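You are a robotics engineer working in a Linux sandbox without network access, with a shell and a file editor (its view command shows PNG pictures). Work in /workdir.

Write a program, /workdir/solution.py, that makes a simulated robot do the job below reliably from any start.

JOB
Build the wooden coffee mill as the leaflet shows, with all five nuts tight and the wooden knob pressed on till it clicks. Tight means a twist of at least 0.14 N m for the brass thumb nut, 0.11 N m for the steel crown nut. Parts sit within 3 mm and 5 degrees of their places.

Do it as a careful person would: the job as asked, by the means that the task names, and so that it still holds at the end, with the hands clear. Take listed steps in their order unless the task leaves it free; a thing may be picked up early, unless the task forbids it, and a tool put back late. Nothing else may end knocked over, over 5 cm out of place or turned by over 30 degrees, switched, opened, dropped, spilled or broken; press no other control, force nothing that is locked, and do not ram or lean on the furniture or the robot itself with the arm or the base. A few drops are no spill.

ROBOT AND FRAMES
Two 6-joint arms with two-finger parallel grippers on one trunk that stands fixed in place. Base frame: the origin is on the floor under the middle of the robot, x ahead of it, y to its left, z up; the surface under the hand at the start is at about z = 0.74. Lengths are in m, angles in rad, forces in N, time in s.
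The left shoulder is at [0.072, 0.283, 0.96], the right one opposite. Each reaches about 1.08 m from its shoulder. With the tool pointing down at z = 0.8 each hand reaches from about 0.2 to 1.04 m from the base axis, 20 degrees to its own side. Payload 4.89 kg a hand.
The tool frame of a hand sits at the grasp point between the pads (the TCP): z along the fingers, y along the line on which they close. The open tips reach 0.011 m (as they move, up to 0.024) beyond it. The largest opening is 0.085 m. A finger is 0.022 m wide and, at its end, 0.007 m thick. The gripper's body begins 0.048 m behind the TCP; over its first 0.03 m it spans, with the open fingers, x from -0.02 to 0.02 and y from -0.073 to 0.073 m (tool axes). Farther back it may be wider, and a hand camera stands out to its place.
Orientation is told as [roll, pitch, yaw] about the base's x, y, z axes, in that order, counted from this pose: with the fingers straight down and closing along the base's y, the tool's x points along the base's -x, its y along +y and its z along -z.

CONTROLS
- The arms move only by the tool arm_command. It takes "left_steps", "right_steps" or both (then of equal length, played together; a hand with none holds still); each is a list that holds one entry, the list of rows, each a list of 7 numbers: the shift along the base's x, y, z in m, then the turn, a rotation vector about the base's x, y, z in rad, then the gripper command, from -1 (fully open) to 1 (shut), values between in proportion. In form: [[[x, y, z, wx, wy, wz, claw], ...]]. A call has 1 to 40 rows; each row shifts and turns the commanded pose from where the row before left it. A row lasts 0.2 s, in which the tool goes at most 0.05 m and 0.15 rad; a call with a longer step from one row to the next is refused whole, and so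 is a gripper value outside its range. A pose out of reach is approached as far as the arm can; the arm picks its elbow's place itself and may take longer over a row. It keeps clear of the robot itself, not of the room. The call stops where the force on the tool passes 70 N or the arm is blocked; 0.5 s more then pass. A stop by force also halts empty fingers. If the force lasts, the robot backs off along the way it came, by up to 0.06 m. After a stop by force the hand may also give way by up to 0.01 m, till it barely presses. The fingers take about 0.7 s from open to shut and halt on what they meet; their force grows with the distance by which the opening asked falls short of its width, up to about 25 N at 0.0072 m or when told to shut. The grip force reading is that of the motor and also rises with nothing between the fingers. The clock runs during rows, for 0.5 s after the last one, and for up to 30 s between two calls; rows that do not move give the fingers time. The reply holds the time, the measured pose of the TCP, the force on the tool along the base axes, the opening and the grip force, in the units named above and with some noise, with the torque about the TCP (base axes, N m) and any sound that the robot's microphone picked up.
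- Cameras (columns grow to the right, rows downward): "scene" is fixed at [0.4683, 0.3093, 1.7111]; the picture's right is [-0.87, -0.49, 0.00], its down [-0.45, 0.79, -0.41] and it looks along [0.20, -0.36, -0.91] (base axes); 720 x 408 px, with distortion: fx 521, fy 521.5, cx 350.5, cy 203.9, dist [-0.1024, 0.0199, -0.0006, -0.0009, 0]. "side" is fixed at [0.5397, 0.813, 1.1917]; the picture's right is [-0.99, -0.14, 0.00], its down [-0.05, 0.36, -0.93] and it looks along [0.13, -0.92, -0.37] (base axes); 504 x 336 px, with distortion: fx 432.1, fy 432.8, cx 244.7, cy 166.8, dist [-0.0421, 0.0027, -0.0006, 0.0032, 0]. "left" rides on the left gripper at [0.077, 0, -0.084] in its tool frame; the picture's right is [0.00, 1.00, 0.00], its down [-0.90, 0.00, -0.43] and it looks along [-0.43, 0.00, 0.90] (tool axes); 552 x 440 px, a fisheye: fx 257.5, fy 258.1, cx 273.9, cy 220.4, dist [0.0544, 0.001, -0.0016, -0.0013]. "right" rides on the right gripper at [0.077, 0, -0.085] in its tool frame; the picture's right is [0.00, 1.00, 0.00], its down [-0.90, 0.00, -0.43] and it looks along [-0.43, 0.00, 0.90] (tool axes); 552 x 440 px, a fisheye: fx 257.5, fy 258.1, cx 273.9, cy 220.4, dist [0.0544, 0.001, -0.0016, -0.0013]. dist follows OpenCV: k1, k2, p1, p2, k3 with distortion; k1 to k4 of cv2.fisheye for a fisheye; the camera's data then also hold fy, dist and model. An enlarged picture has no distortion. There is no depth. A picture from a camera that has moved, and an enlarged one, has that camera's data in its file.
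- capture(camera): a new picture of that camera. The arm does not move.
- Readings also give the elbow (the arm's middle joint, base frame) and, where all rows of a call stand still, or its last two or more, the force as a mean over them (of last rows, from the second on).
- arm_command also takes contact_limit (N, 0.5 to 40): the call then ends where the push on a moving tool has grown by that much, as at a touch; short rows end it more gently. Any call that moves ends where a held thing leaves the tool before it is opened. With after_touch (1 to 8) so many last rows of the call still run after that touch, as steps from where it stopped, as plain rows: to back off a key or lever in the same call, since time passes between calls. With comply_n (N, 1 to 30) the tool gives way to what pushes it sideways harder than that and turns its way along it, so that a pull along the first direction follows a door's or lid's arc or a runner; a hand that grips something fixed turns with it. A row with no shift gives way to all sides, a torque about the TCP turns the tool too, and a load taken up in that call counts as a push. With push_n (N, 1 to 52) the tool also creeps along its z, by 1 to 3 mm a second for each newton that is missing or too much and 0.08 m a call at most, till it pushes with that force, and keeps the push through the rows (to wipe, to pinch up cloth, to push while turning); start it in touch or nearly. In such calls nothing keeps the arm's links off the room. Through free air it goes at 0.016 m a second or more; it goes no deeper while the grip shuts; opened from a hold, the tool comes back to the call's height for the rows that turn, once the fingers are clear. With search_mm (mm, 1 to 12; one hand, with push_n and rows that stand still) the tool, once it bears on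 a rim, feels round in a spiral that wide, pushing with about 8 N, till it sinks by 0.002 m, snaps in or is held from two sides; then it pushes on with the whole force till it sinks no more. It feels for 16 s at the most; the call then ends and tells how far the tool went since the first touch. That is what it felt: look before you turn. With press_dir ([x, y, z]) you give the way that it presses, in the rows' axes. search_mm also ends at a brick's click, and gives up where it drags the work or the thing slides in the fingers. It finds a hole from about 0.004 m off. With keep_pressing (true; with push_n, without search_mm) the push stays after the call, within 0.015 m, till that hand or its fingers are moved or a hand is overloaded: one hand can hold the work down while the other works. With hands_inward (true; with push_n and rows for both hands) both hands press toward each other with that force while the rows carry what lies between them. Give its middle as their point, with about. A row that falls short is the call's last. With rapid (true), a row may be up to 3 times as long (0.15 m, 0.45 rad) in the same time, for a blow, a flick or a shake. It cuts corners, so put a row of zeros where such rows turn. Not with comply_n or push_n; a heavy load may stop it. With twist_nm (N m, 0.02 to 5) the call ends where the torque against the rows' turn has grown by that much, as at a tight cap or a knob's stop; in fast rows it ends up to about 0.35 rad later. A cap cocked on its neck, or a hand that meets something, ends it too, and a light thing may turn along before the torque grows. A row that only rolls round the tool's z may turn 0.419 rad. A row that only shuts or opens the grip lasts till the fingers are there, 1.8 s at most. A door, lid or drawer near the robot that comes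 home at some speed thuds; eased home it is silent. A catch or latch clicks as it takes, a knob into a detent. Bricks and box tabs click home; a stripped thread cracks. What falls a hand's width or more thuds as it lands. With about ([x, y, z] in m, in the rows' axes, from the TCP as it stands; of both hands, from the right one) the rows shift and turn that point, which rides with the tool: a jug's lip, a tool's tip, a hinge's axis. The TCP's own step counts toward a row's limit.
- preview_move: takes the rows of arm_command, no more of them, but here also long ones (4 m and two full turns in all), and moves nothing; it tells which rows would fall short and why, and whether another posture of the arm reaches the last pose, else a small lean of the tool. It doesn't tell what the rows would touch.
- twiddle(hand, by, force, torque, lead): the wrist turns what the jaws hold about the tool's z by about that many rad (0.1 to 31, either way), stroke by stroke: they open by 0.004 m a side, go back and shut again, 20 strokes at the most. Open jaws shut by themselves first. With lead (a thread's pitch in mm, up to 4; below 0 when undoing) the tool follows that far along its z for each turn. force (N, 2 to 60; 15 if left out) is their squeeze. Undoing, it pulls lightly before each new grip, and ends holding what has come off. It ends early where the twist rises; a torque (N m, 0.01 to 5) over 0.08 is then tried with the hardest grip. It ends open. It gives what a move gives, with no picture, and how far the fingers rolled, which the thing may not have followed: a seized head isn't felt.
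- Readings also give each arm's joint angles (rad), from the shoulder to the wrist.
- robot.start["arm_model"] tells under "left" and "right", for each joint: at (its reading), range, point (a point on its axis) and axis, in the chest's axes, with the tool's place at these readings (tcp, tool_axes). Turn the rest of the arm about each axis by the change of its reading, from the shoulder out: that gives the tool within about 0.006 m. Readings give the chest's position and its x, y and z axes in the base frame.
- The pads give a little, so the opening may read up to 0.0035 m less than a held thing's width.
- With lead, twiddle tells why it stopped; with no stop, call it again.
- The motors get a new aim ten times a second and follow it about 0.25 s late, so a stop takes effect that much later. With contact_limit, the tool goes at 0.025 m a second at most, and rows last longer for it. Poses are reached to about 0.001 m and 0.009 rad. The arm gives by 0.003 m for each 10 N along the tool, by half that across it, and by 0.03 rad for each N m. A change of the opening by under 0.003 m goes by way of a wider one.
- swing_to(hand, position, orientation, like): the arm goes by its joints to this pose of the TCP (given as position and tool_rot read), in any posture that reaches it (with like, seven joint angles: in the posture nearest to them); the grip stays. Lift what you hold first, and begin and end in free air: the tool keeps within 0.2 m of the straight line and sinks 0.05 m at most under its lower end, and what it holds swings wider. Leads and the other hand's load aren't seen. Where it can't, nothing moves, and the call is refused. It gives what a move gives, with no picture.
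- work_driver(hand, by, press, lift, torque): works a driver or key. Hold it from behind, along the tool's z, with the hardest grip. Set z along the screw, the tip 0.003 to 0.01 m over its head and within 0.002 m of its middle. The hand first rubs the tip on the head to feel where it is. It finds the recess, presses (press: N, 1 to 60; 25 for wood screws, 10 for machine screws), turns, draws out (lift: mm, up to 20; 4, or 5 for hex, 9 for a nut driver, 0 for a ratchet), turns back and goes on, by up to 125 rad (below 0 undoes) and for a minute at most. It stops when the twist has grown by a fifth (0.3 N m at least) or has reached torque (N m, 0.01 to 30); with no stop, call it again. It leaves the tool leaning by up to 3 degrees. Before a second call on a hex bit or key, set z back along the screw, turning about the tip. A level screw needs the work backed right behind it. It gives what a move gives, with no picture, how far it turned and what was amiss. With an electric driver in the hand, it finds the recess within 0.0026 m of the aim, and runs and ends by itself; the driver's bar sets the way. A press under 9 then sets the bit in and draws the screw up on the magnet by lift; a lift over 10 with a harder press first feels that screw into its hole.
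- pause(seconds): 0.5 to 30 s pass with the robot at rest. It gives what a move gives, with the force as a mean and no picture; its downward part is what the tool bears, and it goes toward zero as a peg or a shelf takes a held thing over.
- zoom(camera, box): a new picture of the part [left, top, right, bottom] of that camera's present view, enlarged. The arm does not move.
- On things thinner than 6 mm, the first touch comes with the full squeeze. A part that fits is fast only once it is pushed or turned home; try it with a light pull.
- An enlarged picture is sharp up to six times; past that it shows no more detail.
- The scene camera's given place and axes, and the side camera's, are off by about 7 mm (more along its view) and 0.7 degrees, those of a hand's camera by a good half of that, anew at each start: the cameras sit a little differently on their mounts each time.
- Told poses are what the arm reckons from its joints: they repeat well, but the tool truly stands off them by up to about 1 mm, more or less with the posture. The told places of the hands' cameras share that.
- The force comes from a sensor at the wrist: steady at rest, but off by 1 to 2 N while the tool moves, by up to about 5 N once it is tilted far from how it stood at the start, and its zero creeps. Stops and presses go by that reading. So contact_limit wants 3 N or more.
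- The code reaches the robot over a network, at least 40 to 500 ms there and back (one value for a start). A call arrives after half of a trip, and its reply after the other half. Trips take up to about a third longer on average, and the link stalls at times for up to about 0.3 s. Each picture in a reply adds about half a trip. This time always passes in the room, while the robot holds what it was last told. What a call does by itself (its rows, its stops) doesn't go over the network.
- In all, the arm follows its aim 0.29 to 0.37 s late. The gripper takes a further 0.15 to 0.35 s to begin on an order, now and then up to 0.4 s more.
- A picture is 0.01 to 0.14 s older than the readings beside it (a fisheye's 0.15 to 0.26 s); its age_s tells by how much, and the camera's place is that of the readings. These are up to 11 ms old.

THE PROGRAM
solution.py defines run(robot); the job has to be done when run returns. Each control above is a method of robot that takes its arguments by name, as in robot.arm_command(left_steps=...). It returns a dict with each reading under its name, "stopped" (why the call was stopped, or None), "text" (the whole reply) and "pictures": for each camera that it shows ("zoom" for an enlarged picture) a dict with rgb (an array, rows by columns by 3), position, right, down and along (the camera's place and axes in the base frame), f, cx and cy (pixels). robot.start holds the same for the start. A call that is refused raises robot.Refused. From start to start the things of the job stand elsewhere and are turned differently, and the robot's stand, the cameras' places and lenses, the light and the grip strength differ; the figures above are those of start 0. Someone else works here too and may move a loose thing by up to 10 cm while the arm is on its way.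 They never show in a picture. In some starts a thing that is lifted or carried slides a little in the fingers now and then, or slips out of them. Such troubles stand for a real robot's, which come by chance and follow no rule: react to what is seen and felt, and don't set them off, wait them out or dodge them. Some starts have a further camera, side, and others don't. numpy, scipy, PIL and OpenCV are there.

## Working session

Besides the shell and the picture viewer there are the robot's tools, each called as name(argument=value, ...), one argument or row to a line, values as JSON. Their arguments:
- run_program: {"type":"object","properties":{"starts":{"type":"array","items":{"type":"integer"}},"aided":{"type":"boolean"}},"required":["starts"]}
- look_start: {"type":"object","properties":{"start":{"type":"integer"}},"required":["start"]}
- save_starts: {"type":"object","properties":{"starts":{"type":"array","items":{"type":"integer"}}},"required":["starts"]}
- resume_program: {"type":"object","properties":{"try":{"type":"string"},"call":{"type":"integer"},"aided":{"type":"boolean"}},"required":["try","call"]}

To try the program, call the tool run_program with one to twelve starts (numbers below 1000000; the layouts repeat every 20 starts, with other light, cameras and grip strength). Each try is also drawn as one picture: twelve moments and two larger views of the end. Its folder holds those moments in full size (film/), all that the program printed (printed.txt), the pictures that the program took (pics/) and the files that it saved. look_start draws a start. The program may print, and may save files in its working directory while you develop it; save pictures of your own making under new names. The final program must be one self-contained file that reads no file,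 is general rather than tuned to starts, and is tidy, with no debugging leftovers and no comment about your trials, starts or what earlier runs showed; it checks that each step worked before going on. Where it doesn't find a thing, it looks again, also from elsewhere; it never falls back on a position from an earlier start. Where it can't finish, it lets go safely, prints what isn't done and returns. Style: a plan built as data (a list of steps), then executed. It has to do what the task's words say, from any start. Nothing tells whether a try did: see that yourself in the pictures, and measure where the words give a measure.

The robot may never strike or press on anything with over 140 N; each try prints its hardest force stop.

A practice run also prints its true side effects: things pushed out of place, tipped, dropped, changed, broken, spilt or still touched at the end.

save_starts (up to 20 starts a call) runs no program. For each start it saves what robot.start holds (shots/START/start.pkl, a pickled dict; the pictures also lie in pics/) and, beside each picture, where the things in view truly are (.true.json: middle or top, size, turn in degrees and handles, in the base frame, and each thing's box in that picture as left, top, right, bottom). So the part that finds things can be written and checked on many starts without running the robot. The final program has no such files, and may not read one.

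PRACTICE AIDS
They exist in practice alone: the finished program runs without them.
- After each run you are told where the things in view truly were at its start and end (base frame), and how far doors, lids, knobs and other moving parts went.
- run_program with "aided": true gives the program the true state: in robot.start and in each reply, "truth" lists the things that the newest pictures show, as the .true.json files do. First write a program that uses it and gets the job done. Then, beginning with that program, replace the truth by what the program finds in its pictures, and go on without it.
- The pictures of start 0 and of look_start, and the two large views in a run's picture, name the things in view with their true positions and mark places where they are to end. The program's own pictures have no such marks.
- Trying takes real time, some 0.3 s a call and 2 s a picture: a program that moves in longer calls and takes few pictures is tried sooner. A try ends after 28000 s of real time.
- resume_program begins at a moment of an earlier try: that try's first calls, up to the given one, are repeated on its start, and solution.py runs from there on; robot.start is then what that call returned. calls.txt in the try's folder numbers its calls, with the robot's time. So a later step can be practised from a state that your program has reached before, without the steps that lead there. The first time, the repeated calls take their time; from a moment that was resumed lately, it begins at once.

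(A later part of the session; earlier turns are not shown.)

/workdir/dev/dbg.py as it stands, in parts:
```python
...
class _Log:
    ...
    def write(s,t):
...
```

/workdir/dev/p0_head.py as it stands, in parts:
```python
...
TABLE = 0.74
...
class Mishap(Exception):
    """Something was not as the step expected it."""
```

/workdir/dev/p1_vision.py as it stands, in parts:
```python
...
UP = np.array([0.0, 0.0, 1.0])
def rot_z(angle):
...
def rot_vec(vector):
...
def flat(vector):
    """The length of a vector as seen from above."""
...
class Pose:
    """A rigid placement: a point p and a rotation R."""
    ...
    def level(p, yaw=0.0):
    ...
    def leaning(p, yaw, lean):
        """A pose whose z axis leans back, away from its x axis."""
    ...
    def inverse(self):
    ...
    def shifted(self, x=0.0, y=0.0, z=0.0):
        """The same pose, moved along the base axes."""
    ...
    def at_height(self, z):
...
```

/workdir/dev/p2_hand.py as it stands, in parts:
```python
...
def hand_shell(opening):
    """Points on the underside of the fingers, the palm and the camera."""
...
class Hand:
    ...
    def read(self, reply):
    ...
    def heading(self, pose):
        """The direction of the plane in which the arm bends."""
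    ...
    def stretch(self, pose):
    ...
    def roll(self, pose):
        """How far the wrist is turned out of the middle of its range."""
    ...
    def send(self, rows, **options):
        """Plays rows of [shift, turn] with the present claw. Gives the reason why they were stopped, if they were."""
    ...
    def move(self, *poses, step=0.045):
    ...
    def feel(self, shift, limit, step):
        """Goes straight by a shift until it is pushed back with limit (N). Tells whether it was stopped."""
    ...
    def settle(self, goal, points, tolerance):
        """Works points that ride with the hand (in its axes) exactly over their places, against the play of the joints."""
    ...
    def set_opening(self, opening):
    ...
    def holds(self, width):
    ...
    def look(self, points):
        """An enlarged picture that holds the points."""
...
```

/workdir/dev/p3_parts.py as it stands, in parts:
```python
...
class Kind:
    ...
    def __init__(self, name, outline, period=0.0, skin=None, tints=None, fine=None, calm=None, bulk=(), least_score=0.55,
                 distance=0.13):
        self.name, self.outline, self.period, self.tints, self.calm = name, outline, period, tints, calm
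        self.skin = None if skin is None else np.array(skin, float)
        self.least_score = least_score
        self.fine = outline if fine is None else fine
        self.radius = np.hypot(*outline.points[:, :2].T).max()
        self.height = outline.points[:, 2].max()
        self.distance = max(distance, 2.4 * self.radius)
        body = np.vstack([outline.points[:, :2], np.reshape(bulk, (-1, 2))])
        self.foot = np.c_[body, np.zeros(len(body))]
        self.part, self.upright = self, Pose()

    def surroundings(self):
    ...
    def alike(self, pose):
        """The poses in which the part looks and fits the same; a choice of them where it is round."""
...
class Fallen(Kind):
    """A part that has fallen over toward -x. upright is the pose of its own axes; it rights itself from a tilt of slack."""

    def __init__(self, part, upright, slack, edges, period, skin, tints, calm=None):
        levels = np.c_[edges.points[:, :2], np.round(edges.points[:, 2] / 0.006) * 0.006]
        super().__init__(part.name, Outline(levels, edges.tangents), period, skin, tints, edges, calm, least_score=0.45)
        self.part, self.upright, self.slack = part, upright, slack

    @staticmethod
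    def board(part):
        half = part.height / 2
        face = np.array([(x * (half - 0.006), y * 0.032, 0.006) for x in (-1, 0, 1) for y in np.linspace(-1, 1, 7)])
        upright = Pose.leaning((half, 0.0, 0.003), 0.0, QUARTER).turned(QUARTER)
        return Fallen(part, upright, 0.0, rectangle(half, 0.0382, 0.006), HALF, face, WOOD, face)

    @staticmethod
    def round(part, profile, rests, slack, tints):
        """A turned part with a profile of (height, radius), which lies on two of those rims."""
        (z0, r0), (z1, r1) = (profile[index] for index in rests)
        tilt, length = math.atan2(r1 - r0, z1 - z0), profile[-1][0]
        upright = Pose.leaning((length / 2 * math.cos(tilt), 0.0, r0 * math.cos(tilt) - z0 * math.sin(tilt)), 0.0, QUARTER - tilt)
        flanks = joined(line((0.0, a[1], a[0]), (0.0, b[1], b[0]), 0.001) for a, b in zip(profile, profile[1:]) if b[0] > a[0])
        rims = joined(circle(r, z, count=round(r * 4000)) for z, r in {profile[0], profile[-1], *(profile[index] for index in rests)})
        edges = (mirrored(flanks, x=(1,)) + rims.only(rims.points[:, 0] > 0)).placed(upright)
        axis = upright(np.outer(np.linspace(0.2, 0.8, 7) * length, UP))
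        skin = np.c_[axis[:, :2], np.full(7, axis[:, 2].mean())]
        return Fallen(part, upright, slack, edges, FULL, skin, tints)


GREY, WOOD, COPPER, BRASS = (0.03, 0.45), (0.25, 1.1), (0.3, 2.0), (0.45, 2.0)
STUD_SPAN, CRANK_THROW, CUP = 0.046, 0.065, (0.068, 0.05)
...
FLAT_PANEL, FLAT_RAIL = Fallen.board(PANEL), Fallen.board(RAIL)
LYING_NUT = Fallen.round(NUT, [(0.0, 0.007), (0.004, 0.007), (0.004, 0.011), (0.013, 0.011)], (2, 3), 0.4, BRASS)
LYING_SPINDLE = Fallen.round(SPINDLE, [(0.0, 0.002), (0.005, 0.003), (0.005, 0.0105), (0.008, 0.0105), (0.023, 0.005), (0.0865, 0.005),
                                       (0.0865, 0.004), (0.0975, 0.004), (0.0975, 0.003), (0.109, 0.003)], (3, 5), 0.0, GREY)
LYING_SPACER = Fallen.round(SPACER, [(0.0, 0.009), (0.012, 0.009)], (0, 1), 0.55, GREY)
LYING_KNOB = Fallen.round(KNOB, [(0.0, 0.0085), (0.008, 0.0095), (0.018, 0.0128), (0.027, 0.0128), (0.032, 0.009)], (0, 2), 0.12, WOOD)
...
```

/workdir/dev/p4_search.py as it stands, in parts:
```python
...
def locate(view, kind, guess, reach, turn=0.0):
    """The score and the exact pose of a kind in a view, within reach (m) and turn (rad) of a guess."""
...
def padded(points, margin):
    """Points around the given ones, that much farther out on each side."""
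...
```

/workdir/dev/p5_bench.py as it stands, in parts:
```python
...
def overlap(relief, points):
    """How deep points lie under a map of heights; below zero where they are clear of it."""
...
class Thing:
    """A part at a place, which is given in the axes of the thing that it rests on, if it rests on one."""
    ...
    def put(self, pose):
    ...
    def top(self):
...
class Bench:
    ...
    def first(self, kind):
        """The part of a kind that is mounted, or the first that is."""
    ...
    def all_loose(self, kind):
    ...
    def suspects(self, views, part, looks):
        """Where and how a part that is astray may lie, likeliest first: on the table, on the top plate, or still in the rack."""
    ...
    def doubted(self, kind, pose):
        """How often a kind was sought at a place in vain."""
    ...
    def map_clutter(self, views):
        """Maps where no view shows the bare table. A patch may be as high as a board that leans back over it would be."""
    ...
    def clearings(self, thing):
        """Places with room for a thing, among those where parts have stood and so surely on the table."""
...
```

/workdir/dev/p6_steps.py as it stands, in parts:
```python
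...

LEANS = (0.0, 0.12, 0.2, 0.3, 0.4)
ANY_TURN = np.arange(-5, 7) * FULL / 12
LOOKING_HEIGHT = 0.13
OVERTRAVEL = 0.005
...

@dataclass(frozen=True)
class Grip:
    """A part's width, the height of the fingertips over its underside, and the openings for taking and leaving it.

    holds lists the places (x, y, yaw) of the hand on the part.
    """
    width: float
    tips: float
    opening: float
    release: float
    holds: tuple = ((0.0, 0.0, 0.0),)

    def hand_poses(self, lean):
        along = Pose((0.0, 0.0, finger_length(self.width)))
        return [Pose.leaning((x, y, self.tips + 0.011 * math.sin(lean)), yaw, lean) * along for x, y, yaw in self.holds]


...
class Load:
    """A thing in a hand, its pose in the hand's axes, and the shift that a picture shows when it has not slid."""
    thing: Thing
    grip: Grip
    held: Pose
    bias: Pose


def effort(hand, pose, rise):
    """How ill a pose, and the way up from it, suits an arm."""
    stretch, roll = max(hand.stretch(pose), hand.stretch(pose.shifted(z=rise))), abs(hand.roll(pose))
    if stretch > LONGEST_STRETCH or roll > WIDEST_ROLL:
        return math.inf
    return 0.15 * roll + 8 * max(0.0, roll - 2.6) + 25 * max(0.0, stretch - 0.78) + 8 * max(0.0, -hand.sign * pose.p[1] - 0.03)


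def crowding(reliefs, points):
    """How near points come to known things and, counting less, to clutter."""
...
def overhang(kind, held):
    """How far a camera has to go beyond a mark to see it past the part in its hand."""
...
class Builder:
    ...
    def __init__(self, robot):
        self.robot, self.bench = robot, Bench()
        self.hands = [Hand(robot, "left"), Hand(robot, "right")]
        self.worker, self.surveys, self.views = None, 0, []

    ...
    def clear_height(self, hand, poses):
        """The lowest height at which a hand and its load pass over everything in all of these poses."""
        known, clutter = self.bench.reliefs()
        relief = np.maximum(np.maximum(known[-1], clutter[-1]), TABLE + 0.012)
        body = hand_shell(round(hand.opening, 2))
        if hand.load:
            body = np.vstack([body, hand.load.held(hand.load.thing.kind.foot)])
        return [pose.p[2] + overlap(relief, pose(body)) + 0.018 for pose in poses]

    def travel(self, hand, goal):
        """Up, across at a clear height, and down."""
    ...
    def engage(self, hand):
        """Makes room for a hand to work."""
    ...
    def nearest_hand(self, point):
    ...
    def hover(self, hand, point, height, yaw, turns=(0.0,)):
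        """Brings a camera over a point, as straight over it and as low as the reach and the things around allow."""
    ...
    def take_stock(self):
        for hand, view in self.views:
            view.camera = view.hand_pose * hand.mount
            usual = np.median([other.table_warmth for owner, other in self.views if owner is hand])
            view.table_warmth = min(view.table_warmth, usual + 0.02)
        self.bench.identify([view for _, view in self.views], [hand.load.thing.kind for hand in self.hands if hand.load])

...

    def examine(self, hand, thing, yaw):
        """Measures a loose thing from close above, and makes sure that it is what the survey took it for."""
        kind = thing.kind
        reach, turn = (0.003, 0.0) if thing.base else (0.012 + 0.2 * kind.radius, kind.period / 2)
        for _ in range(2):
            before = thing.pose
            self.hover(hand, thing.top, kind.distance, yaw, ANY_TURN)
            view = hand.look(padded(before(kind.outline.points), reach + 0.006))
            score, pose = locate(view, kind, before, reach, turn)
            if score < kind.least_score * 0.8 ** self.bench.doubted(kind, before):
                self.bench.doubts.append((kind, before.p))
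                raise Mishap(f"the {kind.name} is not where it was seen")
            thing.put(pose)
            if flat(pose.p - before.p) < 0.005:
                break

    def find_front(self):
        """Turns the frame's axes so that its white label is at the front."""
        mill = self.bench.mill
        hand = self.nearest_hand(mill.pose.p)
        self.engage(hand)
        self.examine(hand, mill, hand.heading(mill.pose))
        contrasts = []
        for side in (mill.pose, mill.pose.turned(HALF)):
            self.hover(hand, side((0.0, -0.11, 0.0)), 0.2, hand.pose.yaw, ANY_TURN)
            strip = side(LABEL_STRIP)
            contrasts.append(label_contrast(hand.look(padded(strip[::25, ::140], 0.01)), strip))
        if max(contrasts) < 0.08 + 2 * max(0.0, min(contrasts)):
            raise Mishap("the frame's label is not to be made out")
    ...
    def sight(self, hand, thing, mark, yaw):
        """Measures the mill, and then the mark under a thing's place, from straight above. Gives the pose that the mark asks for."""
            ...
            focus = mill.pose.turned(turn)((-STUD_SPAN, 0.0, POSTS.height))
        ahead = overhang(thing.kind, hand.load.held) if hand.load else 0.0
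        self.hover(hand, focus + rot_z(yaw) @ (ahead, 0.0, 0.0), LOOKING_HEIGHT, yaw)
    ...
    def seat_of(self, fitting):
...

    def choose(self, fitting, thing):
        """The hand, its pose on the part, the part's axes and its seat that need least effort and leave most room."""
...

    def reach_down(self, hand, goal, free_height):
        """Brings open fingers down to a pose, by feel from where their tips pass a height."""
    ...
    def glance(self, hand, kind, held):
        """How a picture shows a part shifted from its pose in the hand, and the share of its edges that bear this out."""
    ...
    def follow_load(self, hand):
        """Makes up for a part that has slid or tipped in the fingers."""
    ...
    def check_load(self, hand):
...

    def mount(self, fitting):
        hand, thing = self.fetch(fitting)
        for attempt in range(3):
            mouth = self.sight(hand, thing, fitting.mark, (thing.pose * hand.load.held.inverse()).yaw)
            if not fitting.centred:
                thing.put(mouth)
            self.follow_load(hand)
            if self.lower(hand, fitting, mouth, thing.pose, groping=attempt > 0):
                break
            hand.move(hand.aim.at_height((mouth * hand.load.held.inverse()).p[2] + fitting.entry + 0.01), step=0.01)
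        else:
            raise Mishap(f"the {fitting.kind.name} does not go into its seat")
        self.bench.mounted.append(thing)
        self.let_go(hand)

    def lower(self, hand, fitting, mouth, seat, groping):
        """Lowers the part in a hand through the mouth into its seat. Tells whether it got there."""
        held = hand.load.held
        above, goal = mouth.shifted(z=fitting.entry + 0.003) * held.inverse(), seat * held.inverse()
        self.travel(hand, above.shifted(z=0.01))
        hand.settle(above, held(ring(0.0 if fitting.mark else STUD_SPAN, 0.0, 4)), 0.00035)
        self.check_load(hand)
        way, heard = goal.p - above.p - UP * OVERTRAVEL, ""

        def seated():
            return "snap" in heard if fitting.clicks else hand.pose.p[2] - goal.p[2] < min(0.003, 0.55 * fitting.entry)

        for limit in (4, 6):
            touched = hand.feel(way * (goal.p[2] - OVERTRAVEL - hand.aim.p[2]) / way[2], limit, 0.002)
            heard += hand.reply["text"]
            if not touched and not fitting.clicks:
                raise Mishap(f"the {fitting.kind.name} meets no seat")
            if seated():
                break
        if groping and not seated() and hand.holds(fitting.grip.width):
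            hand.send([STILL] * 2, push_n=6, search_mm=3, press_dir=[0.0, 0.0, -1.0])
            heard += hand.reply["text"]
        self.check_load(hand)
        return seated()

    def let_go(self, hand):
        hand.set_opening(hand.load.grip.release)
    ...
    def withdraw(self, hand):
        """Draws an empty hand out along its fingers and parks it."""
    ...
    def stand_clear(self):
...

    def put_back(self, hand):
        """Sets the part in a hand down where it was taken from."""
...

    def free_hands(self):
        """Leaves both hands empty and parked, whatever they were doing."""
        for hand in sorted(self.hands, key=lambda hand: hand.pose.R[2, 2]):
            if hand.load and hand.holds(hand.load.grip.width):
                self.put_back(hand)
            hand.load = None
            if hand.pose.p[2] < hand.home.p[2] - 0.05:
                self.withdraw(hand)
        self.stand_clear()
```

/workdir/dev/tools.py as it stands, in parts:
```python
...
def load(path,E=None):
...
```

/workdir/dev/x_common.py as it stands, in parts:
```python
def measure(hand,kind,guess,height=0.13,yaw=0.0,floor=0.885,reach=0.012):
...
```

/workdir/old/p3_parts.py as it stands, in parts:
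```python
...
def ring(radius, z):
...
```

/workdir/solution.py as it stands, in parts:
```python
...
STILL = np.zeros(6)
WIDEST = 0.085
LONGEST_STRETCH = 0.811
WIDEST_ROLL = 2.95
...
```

```bash
cd /workdir; cat dev/dbg.py dev/mock.py dev/build.sh dev/cfg.py; cat dev/t.py; cat dev/tools.py
```

```text
import pickle as _pk, io as _io, os as _os, time as _time
np.set_printoptions(precision=4,suppress=True,linewidth=170)
_look=Hand.look; TAG=['']; CALLS=[0]
def _look2(self,*a,**k):
    v=_look(self,*a,**k)
    _pk.dump(dict(side=self.side,tag=TAG[0],hp=v.hand_pose.p,hR=v.hand_pose.R,mp=self.mount.p,mR=self.mount.R,f=v.f,cx=v.centre[0],cy=v.centre[1],
        jpg=cv2.imencode('.png',v.rgb)[1],t=self.reply['time'],opening=self.opening),open(f'v{CALLS[0]:04d}.pkl','wb'))
    return v
Hand.look=_look2
_send=Hand.send
def _send2(self,rows,**k):
    r=_send(self,rows,**k)
    e=np.r_[self.pose.p-self.aim.p,Rotation.from_matrix(self.pose.R@self.aim.R.T).as_rotvec()]*1000
    LOG.write(f'      err {e.round(1)}\n')
    return r
Hand.send=_send2
class Spy:
    """Counts and logs the calls."""
    def __init__(s,robot): s._r=robot; s.start=robot.start; s.Refused=robot.Refused; s.truth=robot.start.get('truth')
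    def __getattr__(s,name):
        f=getattr(s._r,name)
        def g(**k):
            t0=_time.time(); r=f(**k); CALLS[0]+=1
            if r.get('truth'): s.truth=r['truth']
            side='left' if 'left_steps' in k else 'right' if 'right_steps' in k else k.get('hand')
            if side:
                o={a:b for a,b in k.items() if 'steps' not in a and a!='hand'}
                extra=[l for l in r['text'].split('\n') if l.strip() and l not in str(r['stopped']) and not l.startswith(('left_','right_','time','chest','left j','right j','truth'))]
                F=r.get(side+'_mean force',r[side+'_contact_force'])
                LOG.write(f"#{CALLS[0]} {TAG[0]} t={r['time']} ({_time.time()-t0:.1f}s) {name} {side} {o or ''} p={r[side+'_position']} r={r[side+'_tool_rot']} F={F} T={r[side+'_torque']} w={r[side+'_opening']} g={r[side+'_grasp_force']} {'STOP '+str(r['stopped']).replace('the force on the tool changed by as much as was asked','touch').replace("; the commanded pose now lies on the row's line, as far along as the tool got",'') if r['stopped'] else ''} {' | '.join(extra)}\n"); LOG.flush()
            return r
        return g
class _Log:
    f=None
    def write(s,t):
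        s.f=s.f or open('log.txt','w'); s.f.write(t)
    def flush(s): s.f.flush()
LOG=_Log()
def note(*a):
    t=' '.join(str(x) for x in a); LOG.write('   '+t+'\n'); LOG.flush()
def save_state(state,robot,name):
    class P(_pk.Pickler):
        def persistent_id(s,o):
            if o is robot: return ('robot',)
            if isinstance(o,type) and globals().get(o.__name__) is o: return ('g',o.__name__)
            if isinstance(o,Kind): return ('g',[k for k,v in globals().items() if v is o][0])
    P(open(f'state_{CALLS[0]:04d}_{name}.pkl','wb')).dump((state,CALLS[0]))
def load_state(robot,path):
    class U(_pk.Unpickler):
        def persistent_load(s,i): return robot if i[0]=='robot' else globals()[i[1]]
    state,CALLS[0]=U(open(path,'rb')).load()
    return state

def _who(k): return k.name
_locate=locate
def locate(view,kind,guess,reach,turn=0.0):
    s,p=_locate(view,kind,guess,reach,turn)
    note(f'locate {kind.name} v{CALLS[0]} score {s:.2f} at {p.p[:2]} yaw {math.degrees(p.yaw):.1f} moved {((p.p-guess.p)*1000)[:2].round(1)} {math.degrees(wrap(p.yaw-guess.yaw)):.1f}')
    return s,p
_choose=Builder.choose
def _choose2(self,f,t):
    c=_choose(self,f,t); hand,hold,pose,seat=c
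    note(f'choose {f.kind.name} {hand.side} lean {math.acos(min(1,hold.R[2,2])):.2f} crowd {crowding(self.bench.reliefs((t,t.base)),(pose*hold)(hand_shell(f.grip.opening))):.1f} rolls {hand.roll(pose*hold):.2f} {hand.roll(seat*hold):.2f}')
    return c
Builder.choose=_choose2
_lower=Builder.lower
def _lower2(self,hand,f,mouth,seat,groping):
    r=_lower(self,hand,f,mouth,seat,groping); e=((hand.pose*hand.load.held).p-seat.p)*1000
    note(f'LOWER {f.kind.name} {r} off {e.round(1)}'); SUM.append(f'{f.kind.name.split()[-1]}:{hand.side[0]}{e[2]:.1f}'+('' if r else '!'))
    return r
Builder.lower=_lower2
_cand=Bench.candidates
_search=search; LAST=[0]
def search(*a,**k):
    LAST[0]=_search(*a,**k); return LAST[0]
def _cand2(self,views,kind,others):
    r=_cand(self,views,kind,others); sc={id(p):s for s,p in LAST[0]}; CANDS[kind]=r
    note(f'cand {kind.name}',' '.join(f'{sc.get(id(p),0):.2f}({p.p[0]:.3f},{p.p[1]:.3f},{math.degrees(p.yaw):.0f})' for p in r[:6 if kind is NUT else 3]))
    return r
Bench.candidates=_cand2
SUM=[]
_track=track
def track(v,o):
    p,s=_track(v,o); note(f'track v{CALLS[0]} {s:.2f}',(Pose().twist_to(p)[[0,2,4]]*(1000,1000,57.3)).round(1)); return p,s
_follow=Builder.follow_load
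def _follow2(self,hand):
    h=hand.load.held; _follow(self,hand)
    if hand.load.held is not h: print('SLIDE',hand.load.thing.kind.name,CALLS[0],(h.twist_to(hand.load.held)*np.repeat((1000,57.3),3)).round(1))
Builder.follow_load=_follow2
_sd=Builder.spin_down
def _sd2(self,hand,nut,grip):
    _sd(self,hand,nut,grip); note(f'screwed {nut.screwed:.1f}'); SUM.append(f'({nut.screwed:.1f})')
Builder.spin_down=_sd2
_lc=label_contrast
def label_contrast(v,s):
    r=_lc(v,s); note(f'label {r:.3f}'); return r
CANDS={}
def decoys(b):
    seen=[t.pose.p for t in b.bench.loose]; TAG[0]='decoy'
    for K in (KNOB,CROWN,LOCK,SPACER,WHEEL,BURR,NUT):
        for p in CANDS[K][:6 if K is NUT else 3]:
            if min(flat(p.p-q) for q in seen)<0.025 or p.p[0]>0.9 or p.p[1]>0: continue
            seen.append(p.p); h=b.hands[1]; b.engage(h)
            b.hover(h,p.p+UP*0.02,LOOKING_HEIGHT,h.pose.yaw,ANY_TURN); h.look(padded(p.p+UP*0.015,0.04)); note('decoy',K.name,p.p)
def run(robot):
    robot=Spy(robot); t0=_time.time(); ROBOT.append(robot); CAMS.extend(robot.start.get('pictures',{}))
    if CFG.get('state'):
        builder,first=load_state(robot,CFG['state']); _pk.dump(0,open('resumed','wb'))
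        for hand in builder.hands: hand.read(robot.start)
    else: builder,first=Builder(robot),0
    global ATTEMPTS
    ATTEMPTS=CFG.get('attempts',ATTEMPTS)
    for index,step in enumerate(PLAN):
        if index<first or any(w in step[0] for w in CFG.get('skip',())): continue
        if index>=CFG.get('last',99): break
        TAG[0]=f's{index}'; note('=====',index,step[0],f'real {_time.time()-t0:.0f}', _time.strftime('%H:%M:%S'))
        views=builder.views
        if index>3: builder.views=[]
        if index>0 and (index>3 or CFG.get('last',99)<6): save_state((builder,index),robot,f's{index}')
        builder.views=views
        if not perform(builder,*step):
            print('FAILED',index,step[0]); break
        if step[1] is Builder.calibrate:
            h=[h for h in builder.hands if h.side==step[2]][0]; note('mount',h.told_mount.twist_to(h.mount)*1000)
        if step[1] is Builder.find_front: note('front',builder.bench.mill.pose.p,math.degrees(builder.bench.mill.pose.yaw))
        if step[1] is Builder.take_stock and CFG.get('decoys'): decoys(builder)
    if 'after' in CFG: CFG['after'](builder)
    print(' '.join(SUM)); print(f'real {_time.time()-t0:.0f} s, calls {CALLS[0]}, sim {builder.hands[0].reply["time"]}',_time.strftime('%H:%M:%S'))
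_print=print
def print(*a):
    _print(*a); note('PRINT',*a)
    if ROBOT and ':' in str(a[0]) and str(a[0])[:4] in ('put ','tigh','pres','turn'):
        for cam in ('scene','side'):
            if cam in CAMS: cv2.imwrite(f'mishap_{CALLS[0]:04d}_{cam}.png',ROBOT[0].capture(camera=cam)['pictures'][cam]['rgb'][:,:,::-1])
ROBOT=[]; CAMS=['scene']
exec(open('/workdir/dev/tools.py').read())
KN={k.name:k for k in (FRAME,*LOOSE_KINDS)}
class Mock:
    class Refused(Exception): pass
    def __init__(s,i):
        s.start=pickle.load(open(f'/workdir/shots/{i}/start.pkl','rb')); s.r=dict(s.start); s.t=0; s.width=0; s.spun=0; s.calls=0; s.pics=0; s.warn=set()
    def zoom(s,camera,box):
        s.pics+=1
        if min(box[2]-box[0],box[3]-box[1])<24: s.warn.add('box')
        return dict(pictures=dict(zoom=dict(rgb=np.zeros((16,16,3)),f=600,cx=8,cy=8)))
    def twiddle(s,hand,**k): s.spun=0; s.t+=15; return dict(s.r,stopped='the twist at the wrist rose to the torque asked for')
    def arm_command(s,**k):
        side='left' if 'left_steps' in k else 'right'; h=[h for h in B.hands if h.side==side][0]; rows=k[side+'_steps'][0]; s.calls+=1
        assert 1<=len(rows)<=40,len(rows)
        p=h.aim; stop=None; roll=h.roll(p)
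        for r in rows:
            r=np.array(r); rolling=np.linalg.norm(np.cross(r[3:6],p.R[:,2]))<1e-3 and not r[:3].any()
            assert np.linalg.norm(r[:3])<=0.05 and np.linalg.norm(r[3:6])<=(0.419 if rolling else 0.15),r
            p=p.nudged(r[:6]); s.t+=0.2
            if h.stretch(p)>0.8135: s.warn.add(f'{TITLE} stretch {h.stretch(p):.3f}')
            roll+=wrap(h.roll(p)-roll)
            if abs(roll)>3.02: s.warn.add(f'{TITLE} roll')
        if 'contact_limit' in k and R.width and h.load: stop='touch'
        if k.get('twist_nm')==0.06:
            s.spun+=5.8
            if s.spun>38: stop='torque'
        w=max((1-rows[-1][6])*0.0425,s.width if rows[-1][6]>0.99 else 0); s.t+=0.8
        s.r=dict(s.r,stopped=stop,text='heard: snap',**{side+'_position':p.p,side+'_tool_rot':Rotation.from_matrix(p.R).as_euler('xyz'),side+'_opening':w}); return s.r
def locate(view,kind,guess,reach,turn=0): return 0.9,guess
def track(v,o): return Pose(),0.9
def identify(self,views,in_hand):
    L,self.clutter=pickle.load(open(f'/workdir/my/stock{I}.pkl','rb'))
    th=[Thing(KN[n],Pose.level(p,y)) for n,p,y in L]; self.mill=th[0]; self.loose=th[1:]
    self.loose+=[Thing(k,Pose(p),th[1]) for k,ps in IN_THE_RACK.items() for p in ps]
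Bench.identify=identify
_ch=Builder.choose
def ch(self,f,t):
    c=_ch(self,f,t); hand,hold,pose,seat=c; R.width=f.grip.width
    rel=self.bench.reliefs((t,t.base)); g=pose*hold
    CH[TITLE]=(hand.side[0],round(math.acos(min(1,hold.R[2,2])),2),round(crowding(rel,g(hand_shell(f.grip.opening))),1),round(effort(hand,g,0.05),1),round(effort(hand,seat*hold,f.entry+0.015),1),f.kind.name)
    if os.environ.get('WHY') and (CH[TITLE][1]>0 or CH[TITLE][2]>2) and TITLE not in SEEN:
        SEEN.add(TITLE); sh=hand_shell(f.grip.opening); best=[]
        for h0 in f.grip.hand_poses(0.0):
            for p in f.kind.alike(t.pose):
                best.append((effort(hand,p*h0,0.05)+crowding(rel,(p*h0)(sh)),effort(hand,p*h0,0.05),p*h0))
        c0,e0,g0=min(best,key=lambda b:b[0]); P=g0(sh); why=[]
        for nm,ws in zip('kc',rel):
            for r,m in zip(ws,MARGINS):
                o=sample(r,map_cells(P))-P[:,2]; k=o.argmax()
                if o[k]+m>0: why.append((nm,m,round(float(o[k]),3),sh[k].round(3).tolist(),P[k].round(2).tolist()))
        print('  WHY',TITLE,CH[TITLE][:3],round(c0,1),round(e0,1),t.pose.p.round(2),why[:2])
    return c
SEEN=set()
Builder.choose=ch
_hv=Builder.hover
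def hv(self,hand,point,height,*a):
    _hv(self,hand,point,height,*a); c=(hand.pose*hand.mount).p
    if flat(c-point)>0.015 or c[2]-point[2]>height+0.06: R.warn.add(f'{TITLE[4:]} look off {flat(c-point):.2f} h {c[2]-point[2]:.2f}')
Builder.hover=hv
for I in map(int,sys.argv[1:]):
    SEEN.clear(); R=Mock(I); B=Builder(R); CH={}
    for TITLE,action,*a in PLAN:
        try: action(B,*a)
        except Mishap as e:
            if 'label' not in str(e): print(I,TITLE,e); break
    print(I,f't={R.t:.0f} calls={R.calls} pics={R.pics}',''.join(c[0] for c in CH.values()),[c for c in CH.values() if c[1]>0 or c[2]>1.2 or max(c[3:5])>1.2],sorted(R.warn),flush=True)
#!/bin/bash
cd /workdir; cat dev/p[0-9]_*.py > solution.py; for f in "$@"; do cat dev/$f.py >> solution.py; done; python3 -m py_compile solution.py && wc -l solution.py
def drops(b):
    taken=[]
    fits=[s[2] for s in PLAN if s[1] is Builder.mount]
    for n,f in enumerate(fits):
        TAG[0]='drop '+f.kind.name
        try:
            thing=b.bench.all_loose(f.kind)[0]
            if f.on is not FRAME: f=Fitting(f.kind,f.grip,seat_at(0.16),f.entry)
            hand,_=b.fetch(f)
        except Mishap as e:
            print('skip',f.kind.name,e); b.free_hands(); continue
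        known,clutter=b.bench.reliefs()
        occ=np.uint8((known[0]>0)|(clutter[0]>0))
        for p,r in taken: cv2.circle(occ,tuple(int(v) for v in map_cells(p)),int(r/MAP_STEP),1,-1)
        room=cv2.distanceTransform(1-occ,cv2.DIST_L2,5)*MAP_STEP
        X,Y=np.meshgrid(*(MAP_CORNER[k]+MAP_STEP*np.arange(MAP_SHAPE[k]) for k in (0,1)),indexing='ij')
        r=max(f.kind.radius,f.kind.height/2)+0.01
        cost=-np.minimum(room,r+0.04)*8+np.hypot(X-thing.pose.p[0],Y-thing.pose.p[1])+9*((X<0.36)|(X>0.82)|(Y>0.33)|(Y<-0.25))
        i=np.unravel_index(cost.argmin(),cost.shape); spot=np.array([X[i],Y[i],TABLE]); taken.append((spot,r))
        a=n*2.4; d=np.array([math.cos(a),math.sin(a),0])
        pose=Pose.level(spot-d*0.14+UP*0.11,thing.pose.yaw)*hand.load.held.inverse()
        b.travel(hand,hand.within_reach(pose))
        rows=[[*(d*s),0,0,0,c] for s,c in ((0.022,1),(0.045,1),(0.045,1),(0.045,-0.6 if f.grip.width<0.04 else -1),(0.022,-0.6 if f.grip.width<0.04 else -1))]
        rows=[[float(v) for v in r_] for r_ in rows]
        hand.read(b.robot.arm_command(**{hand.side+'_steps':[rows]})); hand.claw=rows[-1][6]; hand.aim=hand.pose; hand.load=None
        b.hover(hand,spot,0.3,hand.pose.yaw,ANY_TURN); hand.look(padded(spot,0.11))
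        note('DROP',f.kind.name,spot.round(3),d.round(2),room[i].round(3),[(t['name'],t['centre']) for t in b.robot.truth if flat(np.array(t['centre'])-spot)<0.12])
    b.stand_clear(); TAG[0]='after'
    save_state((b,5),b.robot,'dropped')
    b.survey()
CFG=dict(attempts=1,last=5,after=drops)
exec(open('/workdir/dev/tools.py').read())
import time
def prep(run,a,b):
    vs=[v for v in lvs(run) if a<=v.n<=b]
    for side in ('left','right'):
        own=[v for v in vs if v.d['side']==side]; m=np.median([v.table_warmth for v in own])
        for v in own: v.table_warmth=min(v.table_warmth,m+0.02)
    return vs
def show(n,L): print(n,' '.join(f'{s:.2f}({p.p[0]:.3f},{p.p[1]:.3f},{math.degrees(p.yaw):.0f})' for s,p in L[:5]))
B=Bench()
for a,b in ((213,230),(249,266)):
    vs=prep('025',a,b)
    for K in (OPEN_MILL,FRAME): show(K.name,B.candidates(vs,K,[],around((0.65,-0.02),0.11)))
    for K in (FLAT_RAIL,RAIL): t=time.time(); show(K.name,B.candidates(vs,K,[])); print(round(time.time()-t,1))
vs=prep('026',329,346)
show('open',B.candidates(vs,OPEN_MILL,[],around((0.57,-0.083),0.11)))
for K in (FLAT_PANEL,PANEL,FLAT_RAIL,RAIL,LYING_NUT,NUT,LYING_SPINDLE,LYING_SPACER,SPACER,LYING_KNOB,KNOB):
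    t=time.time(); show(K.name+('*' if K.part is not K else ''),B.candidates(vs,K,[])); print(round(time.time()-t,1))
cv2.imwrite('/workdir/my/m.png',mosaic(vs,area=(0.2,1.0,-0.5,0.35),step=0.001)[:,:,::-1])
import pickle,sys,json,glob,os
exec(''.join(open(f).read() for f in sorted(glob.glob('/workdir/dev/p[0-9]_*.py'))))
exec(open('/workdir/dev/truth.py').read())
np.set_printoptions(precision=4,suppress=True,linewidth=160)
def mount(x): return Pose(x[:3],rot_vec(x[3:6]))
def load(path,E=None):
    d=json.load(open(path[:-4]+'.json')); d['rgb']=cv2.imread(path)[:,:,::-1].copy(); return View(d,E)
def rect(v,pose,half,res,ex=(1,0,0),ey=(0,1,0),grid=0.005,gain=1.0):
    hx,hy=(half,half) if np.isscalar(half) else half
    xs=np.arange(-hx,hx,res); ys=np.arange(hy,-hy,-res)
    X,Y=np.meshgrid(xs,ys); P=pose(X[...,None]*np.array(ex)+Y[...,None]*np.array(ey))
    im=np.clip(sample(v.rgb,v.project(P))*float(gain),0,255).astype(np.uint8).copy()
    if grid:
        for g in np.arange(-int(hx/grid),int(hx/grid)+1):
            for h in np.arange(-int(hy/grid),int(hy/grid)+1):
                cv2.circle(im,(int(round((g*grid+hx)/res)),int(round((hy-h*grid)/res))),1,(255,0,0) if g==0 or h==0 else (0,255,0),-1)
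    return im
def draw(v,O,im=None,col=(0,255,0),gain=1.0):
    im=np.clip(v.rgb*float(gain),0,255).astype(np.uint8) if im is None else im
    for u in v.project(O.points):
        if 0<=u[0]<im.shape[1]-1 and 0<=u[1]<im.shape[0]-1: im[int(round(u[1])),int(round(u[0]))]=col; im[int(round(u[1])),int(round(u[0]))+1 if u[0]<im.shape[1]-2 else 0]=col
    return im
def sheet(path,ims,cols,labels=None):
    h=max(i.shape[0] for i in ims); w=max(i.shape[1] for i in ims); rows=-(-len(ims)//cols)
    M=np.zeros((rows*h,cols*w,3),np.uint8)
    for k,i in enumerate(ims):
        i=np.ascontiguousarray(i).copy()
        if labels: cv2.putText(i,str(labels[k]),(3,13),0,0.45,(255,255,0),1)
        M[k//cols*h:k//cols*h+i.shape[0],k%cols*w:k%cols*w+i.shape[1]]=i
    cv2.imwrite(path,M[:,:,::-1])
def tri(obs):
    def res(x): return np.concatenate([(v.project(x)-np.array(uv))/v.scale(x) for v,uv in obs])
    s=least_squares(res,[0.7,0,0.78]); return s.x,np.abs(s.fun).max()
def onz(v,uv,z):
    d=v.camera.R@np.r_[(np.array(uv)-v.centre)/v.f,1]; return v.camera.p+d*(z-v.camera.p[2])/d[2]
def lv(path,mnt=None):
    d=pickle.load(open(path,'rb')); v=View(dict(rgb=cv2.imdecode(d['jpg'],1),f=d['f'],cx=d['cx'],cy=d['cy']),Pose(d['hp'],d['hR']),mnt[d['side']] if mnt else Pose(d['mp'],d['mR'])); v.d=d; v.n=int(os.path.basename(path)[1:-4]); return v
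def lvs(run,mnt=None): return [lv(p,mnt) for p in sorted(glob.glob(f'/workdir/runs/{run}*/v*.pkl'))]

def survey_views(i): return [lv(p) for p in sorted(glob.glob(f'/workdir/runs/0*_start{i}/v*.pkl')) if p.split('/')[3][:3] in('008','009','010')]
def mosaic(views,area=(0.28,1.12,-0.52,0.40),step=0.002,z=TABLE):
    xs=np.arange(area[1],area[0],-step); ys=np.arange(area[3],area[2],-step)
    P=np.dstack([*np.meshgrid(xs,ys,indexing='ij'),np.full((len(xs),len(ys)),z)])
    out=np.zeros((*P.shape[:2],3)); W=np.full(P.shape[:2],1e-9)
    for v in views:
        uv=v.project(P); r,c=v.rgb.shape[:2]
        w=np.clip(np.minimum(np.minimum(uv[...,0],c-1-uv[...,0]),np.minimum(uv[...,1],r-1-uv[...,1])),0,None)**6
        out+=sample(cv2.GaussianBlur(v.rgb,(0,0),1),uv)*w[...,None]; W+=w
    return np.clip(out/W[...,None],0,255).astype(np.uint8)
_sv=survey_views
def survey_views(i):
    vs=_sv(i)
    for side in ('left','right'):
        own=[v for v in vs if v.d['side']==side]; m=np.median([v.table_warmth for v in own])
        for v in own: v.table_warmth=min(v.table_warmth,m+0.02)
    return vs
```

```bash
cd /workdir; cat > /tmp/ed.py <<'EOF'
import re
def sub(path, old, new, count=1):
    s=open(path).read()
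    assert old in s, (path, old[:60])
    assert count!=1 or s.count(old)==1, ('many', old[:60])
    open(path,'w').write(s.replace(old,new))
EOF
cat > /tmp/e1.py <<'EOF'
exec(open('/tmp/ed.py').read())
P3,P5,P6='dev/p3_parts.py','dev/p5_bench.py','dev/p6_steps.py'
sub(P3,"        self.part, self.upright = self, Pose()\n","        self.part, self.upright, self.raised = self, Pose(), None\n")
sub(P3,'''    """A part that has fallen over toward -x. upright is the pose of its own axes; it rights itself from a tilt of slack."""
''','''    """A part that has fallen over toward -x. upright is the pose of its own axes.

    If it can stand, it rights itself from a tilt of slack, and raised is its pose when it is held so.
    """
''')
sub(P3,"        self.part, self.upright, self.slack = part, upright, slack\n",
"""        self.part, self.upright = part, upright
        if slack is not None:
            self.raised = Pose.leaning((0.0, 0.0, 0.0), 0.0, slack - math.acos(upright.R[2, 2])) * Pose(-upright.p)
""")
sub(P3,"(0.109, 0.003)], (3, 5), 0.0, GREY)","(0.109, 0.003)], (3, 5), None, GREY)")

sub(P6,"""    holds lists the places (x, y, yaw) of the hand on the part.
    \"\"\"""","""    holds lists the places (x, y, yaw) of the hand on the part, and leans how far it may lean back there.
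    \"\"\"""")
sub(P6,"LEANS = (0.0, 0.12, 0.2, 0.3, 0.4)\n","")
sub(P6,"""    holds: tuple = ((0.0, 0.0, 0.0),)
""","""    holds: tuple = ((0.0, 0.0, 0.0),)
    leans: tuple = (0.0, 0.12, 0.2, 0.3, 0.4)
""")
sub(P6,'''@dataclass(frozen=True)
class Fitting:''','''RESCUES = {look: Grip(width, tips, opening, opening, ((x, 0.0, 0.0),), (0.0, 0.5)) for look, width, tips, opening, x in (
    (FLAT_PANEL, 0.0764, 0.001, WIDEST, -0.02), (FLAT_RAIL, 0.0764, 0.001, WIDEST, -0.002), (LYING_NUT, 0.022, 0.002, 0.036, -0.002),
    (LYING_SPINDLE, 0.01, 0.001, 0.024, -0.009), (LYING_SPACER, 0.018, 0.0015, 0.032, 0.0), (LYING_KNOB, 0.0255, 0.003, 0.04, -0.006))}


@dataclass(frozen=True)
class Fitting:''')
sub(P6,'''    bias: Pose

''','''    bias: Pose

    @property
    def upright(self):
        return self.held * self.thing.kind.upright

''')
sub(P6,'''    stretch, roll = max(hand.stretch(pose), hand.stretch(pose.shifted(z=rise))), abs(hand.roll(pose))
    if stretch > LONGEST_STRETCH or roll > WIDEST_ROLL:
        return math.inf
    return 0.15 * roll + 8 * max(0.0, roll - 2.6) + 25 * max(0.0, stretch - 0.78) + 8 * max(0.0, -hand.sign * pose.p[1] - 0.03)
''','''    stretch, roll = max(hand.stretch(pose), hand.stretch(pose.shifted(z=rise))), abs(hand.roll(pose)) + 0.6 * (1 - pose.R[2, 2])
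    joints, askew = hand.joints(pose), abs(rot_z(hand.heading(pose))[:, 1] @ pose.R[:, 2])
    if stretch > LONGEST_STRETCH or roll > WIDEST_ROLL or joints[:, 2].min() < TABLE + 0.11:
        return math.inf
    return (0.15 * roll + 8 * max(0.0, roll - 2.6) + 25 * max(0.0, stretch - 0.78) + 8 * max(0.0, -hand.sign * joints[0, 1] - 0.03)
            + 10 * max(0.0, askew - 0.7) + 40 * max(0.0, 0.3 - joints[:, 0].min()))
''')
sub(P6,"self.worker, self.surveys, self.views = None, 0, []","self.worker, self.astray, self.surveys, self.views = None, None, 0, []")
sub(P6,'''        body = hand_shell(round(hand.opening, 2))
        if hand.load:
            body = np.vstack([body, hand.load.held(hand.load.thing.kind.foot)])
        return [pose.p[2] + overlap(relief, pose(body)) + 0.018 for pose in poses]
''','''        load = hand.load.held(hand.load.thing.kind.foot) if hand.load else np.zeros((1, 3))
        return [pose.p[2] + overlap(relief, np.vstack([hand.body(pose, hand.opening), pose(load)])) + 0.018 for pose in poses]
''')
sub(P6,"[hand.load.thing.kind for hand in self.hands if hand.load])","self.astray)")
a=open(P6).read()
i,j=a.index("    def examine(self"),a.index("    def find_front(self")
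a=a[:i]+'''    def measure(self, hand, thing, yaw):
        """Measures a loose thing from close above. Gives how like its kind it looks: 1 is just enough."""
        kind, guess = thing.kind, thing.pose
        reach, turn = (max(0.003, 0.3 * kind.radius), 0.0) if thing.base else (0.012 + 0.2 * kind.radius, kind.period / 2)
        for _ in range(2):
            before = thing.pose
            self.hover(hand, thing.top, kind.distance, yaw, ANY_TURN)
            score, pose = locate(hand.look(padded(before(kind.outline.points), reach + 0.006)), kind, before, reach, turn)
            likeness = score / (kind.least_score * 0.8 ** self.bench.doubted(kind, guess))
            if likeness < 1:
                self.bench.doubts.append((kind, guess.p))
                break
            thing.put(pose)
            if flat(pose.p - before.p) < 0.005:
                break
        return likeness

    def examine(self, hand, thing, yaw):
        """Measures a loose thing, and makes sure that it is what the survey took it for."""
        if self.measure(hand, thing, yaw) < 1:
            raise Mishap(f"the {thing.kind.name} is not where it was seen")

    def seek(self, part):
        """Looks closely at the places where a part that is astray may lie, and settles on the one that is most like it."""
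        views, seen = [view for _, view in self.views], []
        for thing in self.bench.suspects(views, part, [part] + [look for look in RESCUES if look.part is part]):
            hand = self.nearest_hand(thing.pose.p)
            self.engage(hand)
            doubts = self.bench.doubted(thing.kind, thing.pose)
            seen.append((self.measure(hand, thing, hand.pose.yaw) * 0.7 ** doubts, thing))
            if seen[-1][0] > 1.6:
                break
        likeness, thing = max(seen, key=operator.itemgetter(0), default=(0.0, None))
        if likeness < 0.8:
            raise Mishap(f"the {part.name} is not to be found")
        self.bench.loose.insert(0, thing)
        self.bench.map_clutter(views)

'''+a[j:]
i,j=a.index("    def choose(self"),a.index("    def reach_down(self")
a=a[:i]+'''    def choose(self, thing, grip, seats, rise):
        """The hand, its pose on a thing, the thing's axes and the seat that need least effort and leave most room."""
        kind, reliefs = thing.kind, self.bench.reliefs((thing, thing.base))

        def taking(hand, hold, pose):
            return effort(hand, pose * hold, 0.05) + crowding(reliefs, hand.body(pose * hold, grip.opening))

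        def leaving(hand, hold, seat):
            cost = effort(hand, seat * hold, rise)
            if kind.raised and cost < math.inf:
                cost += crowding(reliefs, hand.body(seat * hold, grip.opening)) + 12 * (seat.R[2, 2] > 0.99)
            return cost

        options = []
        for hand, lean in itertools.product(self.hands, grip.leans):
            for hold in grip.hand_poses(lean):
                take, pose = min(((taking(hand, hold, pose), pose) for pose in kind.alike(thing.pose)), key=operator.itemgetter(0))
                leave, seat = min(((leaving(hand, hold, seat), seat) for seat in seats), key=operator.itemgetter(0))
                cost = take + leave + 2 * (lean > 0) + 8 * lean + 40 * overhang(kind, hold.inverse()) + 0.4 * (hand is not self.worker)
                options.append((cost, hand, hold, pose, seat))
        cost, *choice = min(options, key=operator.itemgetter(0))
        if cost == math.inf:
            raise Mishap(f"the {kind.name} is out of reach")
        return choice

    def take(self, thing, grip, seats, rise):
        """Takes a thing up for one of the seats. Gives the hand that holds it, and that seat."""
        measured_by = []
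        hand, hold, pose, seat = self.choose(thing, grip, seats, rise)
        while hand not in measured_by:
            self.engage(hand)
            hand.set_opening(grip.opening)
            for each in filter(None, (thing.base, thing)):
                self.examine(hand, each, (pose * hold).yaw)
            measured_by.append(hand)
            hand, hold, pose, seat = self.choose(thing, grip, seats, rise)
        self.engage(hand)
        thing.put(pose)
        self.reach_down(hand, pose * hold, max(thing.top[2] + 0.008, TABLE + 0.045))
        hand.set_opening(0.0)
        if not hand.holds(grip.width):
            hand.set_opening(grip.opening)
            self.bench.doubts.append((thing.kind, thing.pose.p))
            raise Mishap(f"the fingers did not close on the {thing.kind.name}")
        seen, due = hand.pose.inverse() * pose, hold.inverse()
        pitch = math.atan2(seen.R[0, 2], seen.R[2, 2]) - math.atan2(due.R[0, 2], due.R[2, 2])
        held = Pose((seen.p[0], due.p[1], seen.p[2]), rot_vec([0.0, pitch, 0.0]) @ due.R)
        bias, support = self.glance(hand, thing.kind, held)
        if support > 0.65 and abs(bias.p[2]) > 0.0035:
            hand.set_opening(grip.opening)
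            raise Mishap(f"the {thing.kind.name} was gripped off its middle")
        hand.load = Load(thing, grip, held, bias if support > 0.5 and abs(bias.p[2]) < 0.0022 else Pose())
        self.bench.loose.remove(thing)
        hand.move(hand.aim.shifted(z=0.025), step=0.01)
        self.check_load(hand)
        return hand, seat

    def set_down(self, hand, pose):
        """Lowers the thing in a hand by feel until it rests, near a pose, and leaves it."""
        goal = pose * hand.load.held.inverse()
        self.travel(hand, goal.shifted(z=0.045))
        hand.settle(goal.shifted(z=0.03), hand.load.held.p[None], 0.0005)
        hand.feel((0.0, 0.0, -0.03 - OVERTRAVEL), 4, 0.002)
        self.let_go(hand)

    def stand_up(self, thing):
        """Sets a fallen part on its foot in a clear place; or moves it there as it lies, if the hand has no room to lean."""
        kind, places = thing.kind, [Pose.level(point, yaw) for point in self.bench.clearings(thing) for yaw in ANY_TURN]
        if not places:
            raise Mishap(f"there is no room to stand the {kind.name} up")
        hand, seat = self.take(thing, RESCUES[kind], places + [place * kind.raised for place in places], 0.05)
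        self.set_down(hand, seat)
        standing = seat * kind.upright
        self.bench.loose.insert(0, Thing(kind, seat) if seat.R[2, 2] > 0.99 else Thing(kind.part, Pose.level(standing.p, standing.yaw)))

    def fetch(self, fitting):
        """Takes a part up, after seeking and righting it if need be. Gives the hand that holds it and the part as it is to sit."""
        part, base = fitting.kind, self.bench.first(fitting.on)
        if self.astray is part:
            self.seek(part)
        for _ in range(3):
            thing = self.bench.all_loose(part)[0]
            if not thing.kind.raised:
                seats = [seat * thing.kind.upright.inverse() for seat in part.alike(self.seat_of(fitting))]
                hand, seat = self.take(thing, RESCUES.get(thing.kind, fitting.grip), seats, fitting.entry + 0.015)
                return hand, Thing(part, base.pose.inverse() * seat * thing.kind.upright, base)
            self.stand_up(thing)
        raise Mishap(f"the {part.name} cannot be stood up")

'''+a[j:]
i,j=a.index("    def mount(self"),a.index("    def let_go(self")
a=a[:i]+'''    def mount(self, fitting):
        hand, thing = self.fetch(fitting)
        for attempt in range(3):
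            try:
                mouth = self.sight(hand, thing, fitting.mark, (thing.pose * hand.load.upright.inverse()).yaw)
                if not fitting.centred:
                    thing.put(mouth)
                self.follow_load(hand)
                if self.lower(hand, fitting, mouth, thing.pose, groping=attempt > 0):
                    break
            except Mishap:
                if not self.regain(hand, thing):
                    raise
            hand.move(hand.aim.at_height((thing.pose * hand.load.upright.inverse()).p[2] + fitting.entry + 0.01), step=0.01)
        else:
            raise Mishap(f"the {fitting.kind.name} does not go into its seat")
        self.bench.mounted.append(thing)
        self.astray = None
        self.let_go(hand)

    def lower(self, hand, fitting, mouth, seat, groping):
        """Lowers the part in a hand through the mouth into its seat. Tells whether it got there."""
        held = hand.load.upright
        above, goal = mouth.shifted(z=fitting.entry + 0.003) * held.inverse(), seat * held.inverse()
        self.travel(hand, above.shifted(z=0.01))
        hand.settle(above, held(ring(0.0 if fitting.mark else STUD_SPAN, 0.0, 4)), 0.00035)
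        self.check_load(hand)
        way, heard = goal.p - above.p - UP * OVERTRAVEL, ""

        def seated():
            return "snap" in heard if fitting.clicks else hand.pose.p[2] - goal.p[2] < min(0.003, 0.55 * fitting.entry)

        for limit in (4, 6):
            touched = hand.feel(way * (goal.p[2] - OVERTRAVEL - hand.aim.p[2]) / way[2], limit, 0.002)
            heard += hand.reply["text"]
            self.check_load(hand)
            if not touched and not fitting.clicks:
                raise Mishap(f"the {fitting.kind.name} meets no seat")
            if seated():
                break
        if groping and not seated():
            hand.send([STILL] * 2, push_n=6, search_mm=3, press_dir=[0.0, 0.0, -1.0])
            heard += hand.reply["text"]
            self.check_load(hand)
        return seated()

    def regain(self, hand, thing):
        """Feels in the seat for a part that has left the fingers right over it. Tells whether it is held again."""
        goal, grip = thing.pose * hand.load.upright.inverse(), hand.load.grip
        hand.send([STILL] * 3)
        if hand.holds(grip.width) or flat(hand.pose.p - goal.p) > 0.008:
            return False
        hand.move(hand.aim.at_height(max(hand.aim.p[2], goal.p[2] + 0.02)), step=0.01)
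        hand.set_opening(grip.opening)
        hand.move(goal.at_height(hand.aim.p[2]))
        hand.feel((0.0, 0.0, goal.p[2] - hand.aim.p[2]), 4, 0.005)
        hand.set_opening(0.0)
        if not hand.holds(grip.width):
            hand.set_opening(grip.opening)
        return hand.holds(grip.width)

'''+a[j:]
i=a.index("    def put_back(self")
a=a[:i]+'''    def free_hands(self):
        """Leaves both hands empty and parked, whatever they were doing. A part that is still held goes back where it was."""
        for hand in sorted(self.hands, key=lambda hand: hand.pose.R[2, 2]):
            if hand.load:
                self.astray = hand.load.thing.kind.part
                hand.send([STILL] * 3)
                if hand.holds(hand.load.grip.width):
                    self.set_down(hand, hand.load.thing.pose)
            hand.load = None
            if hand.pose.p[2] < hand.home.p[2] - 0.05:
                self.withdraw(hand)
        self.stand_clear()
'''
a=a.replace("ahead = overhang(thing.kind, hand.load.held) if","ahead = overhang(hand.load.thing.kind, hand.load.held) if")
open(P6,'w').write(a)
EOF
python3 /tmp/e1.py; grep -n "left the\|leaves\|slip" runs/025*/log.txt | head
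```

```text
473:#243 s9 t=540.6 (4.3s) arm_command left  p=[0.5504, 0.1329, 1.0004] r=[-0.005, -0.009, 0.45] F=[0.1, 0.0, 0.0] T=[0.0, 0.02, -0.02] w=0.0 g=31.9 STOP stopped in row 17 (left hand): the held thing left the tool; the commanded pose is now the measured one heard: thud
475:   PRINT put the front rail in: the left hand was stopped: stopped in row 17 (left hand): the held thing left the tool; the commanded pose is now the measured one
```

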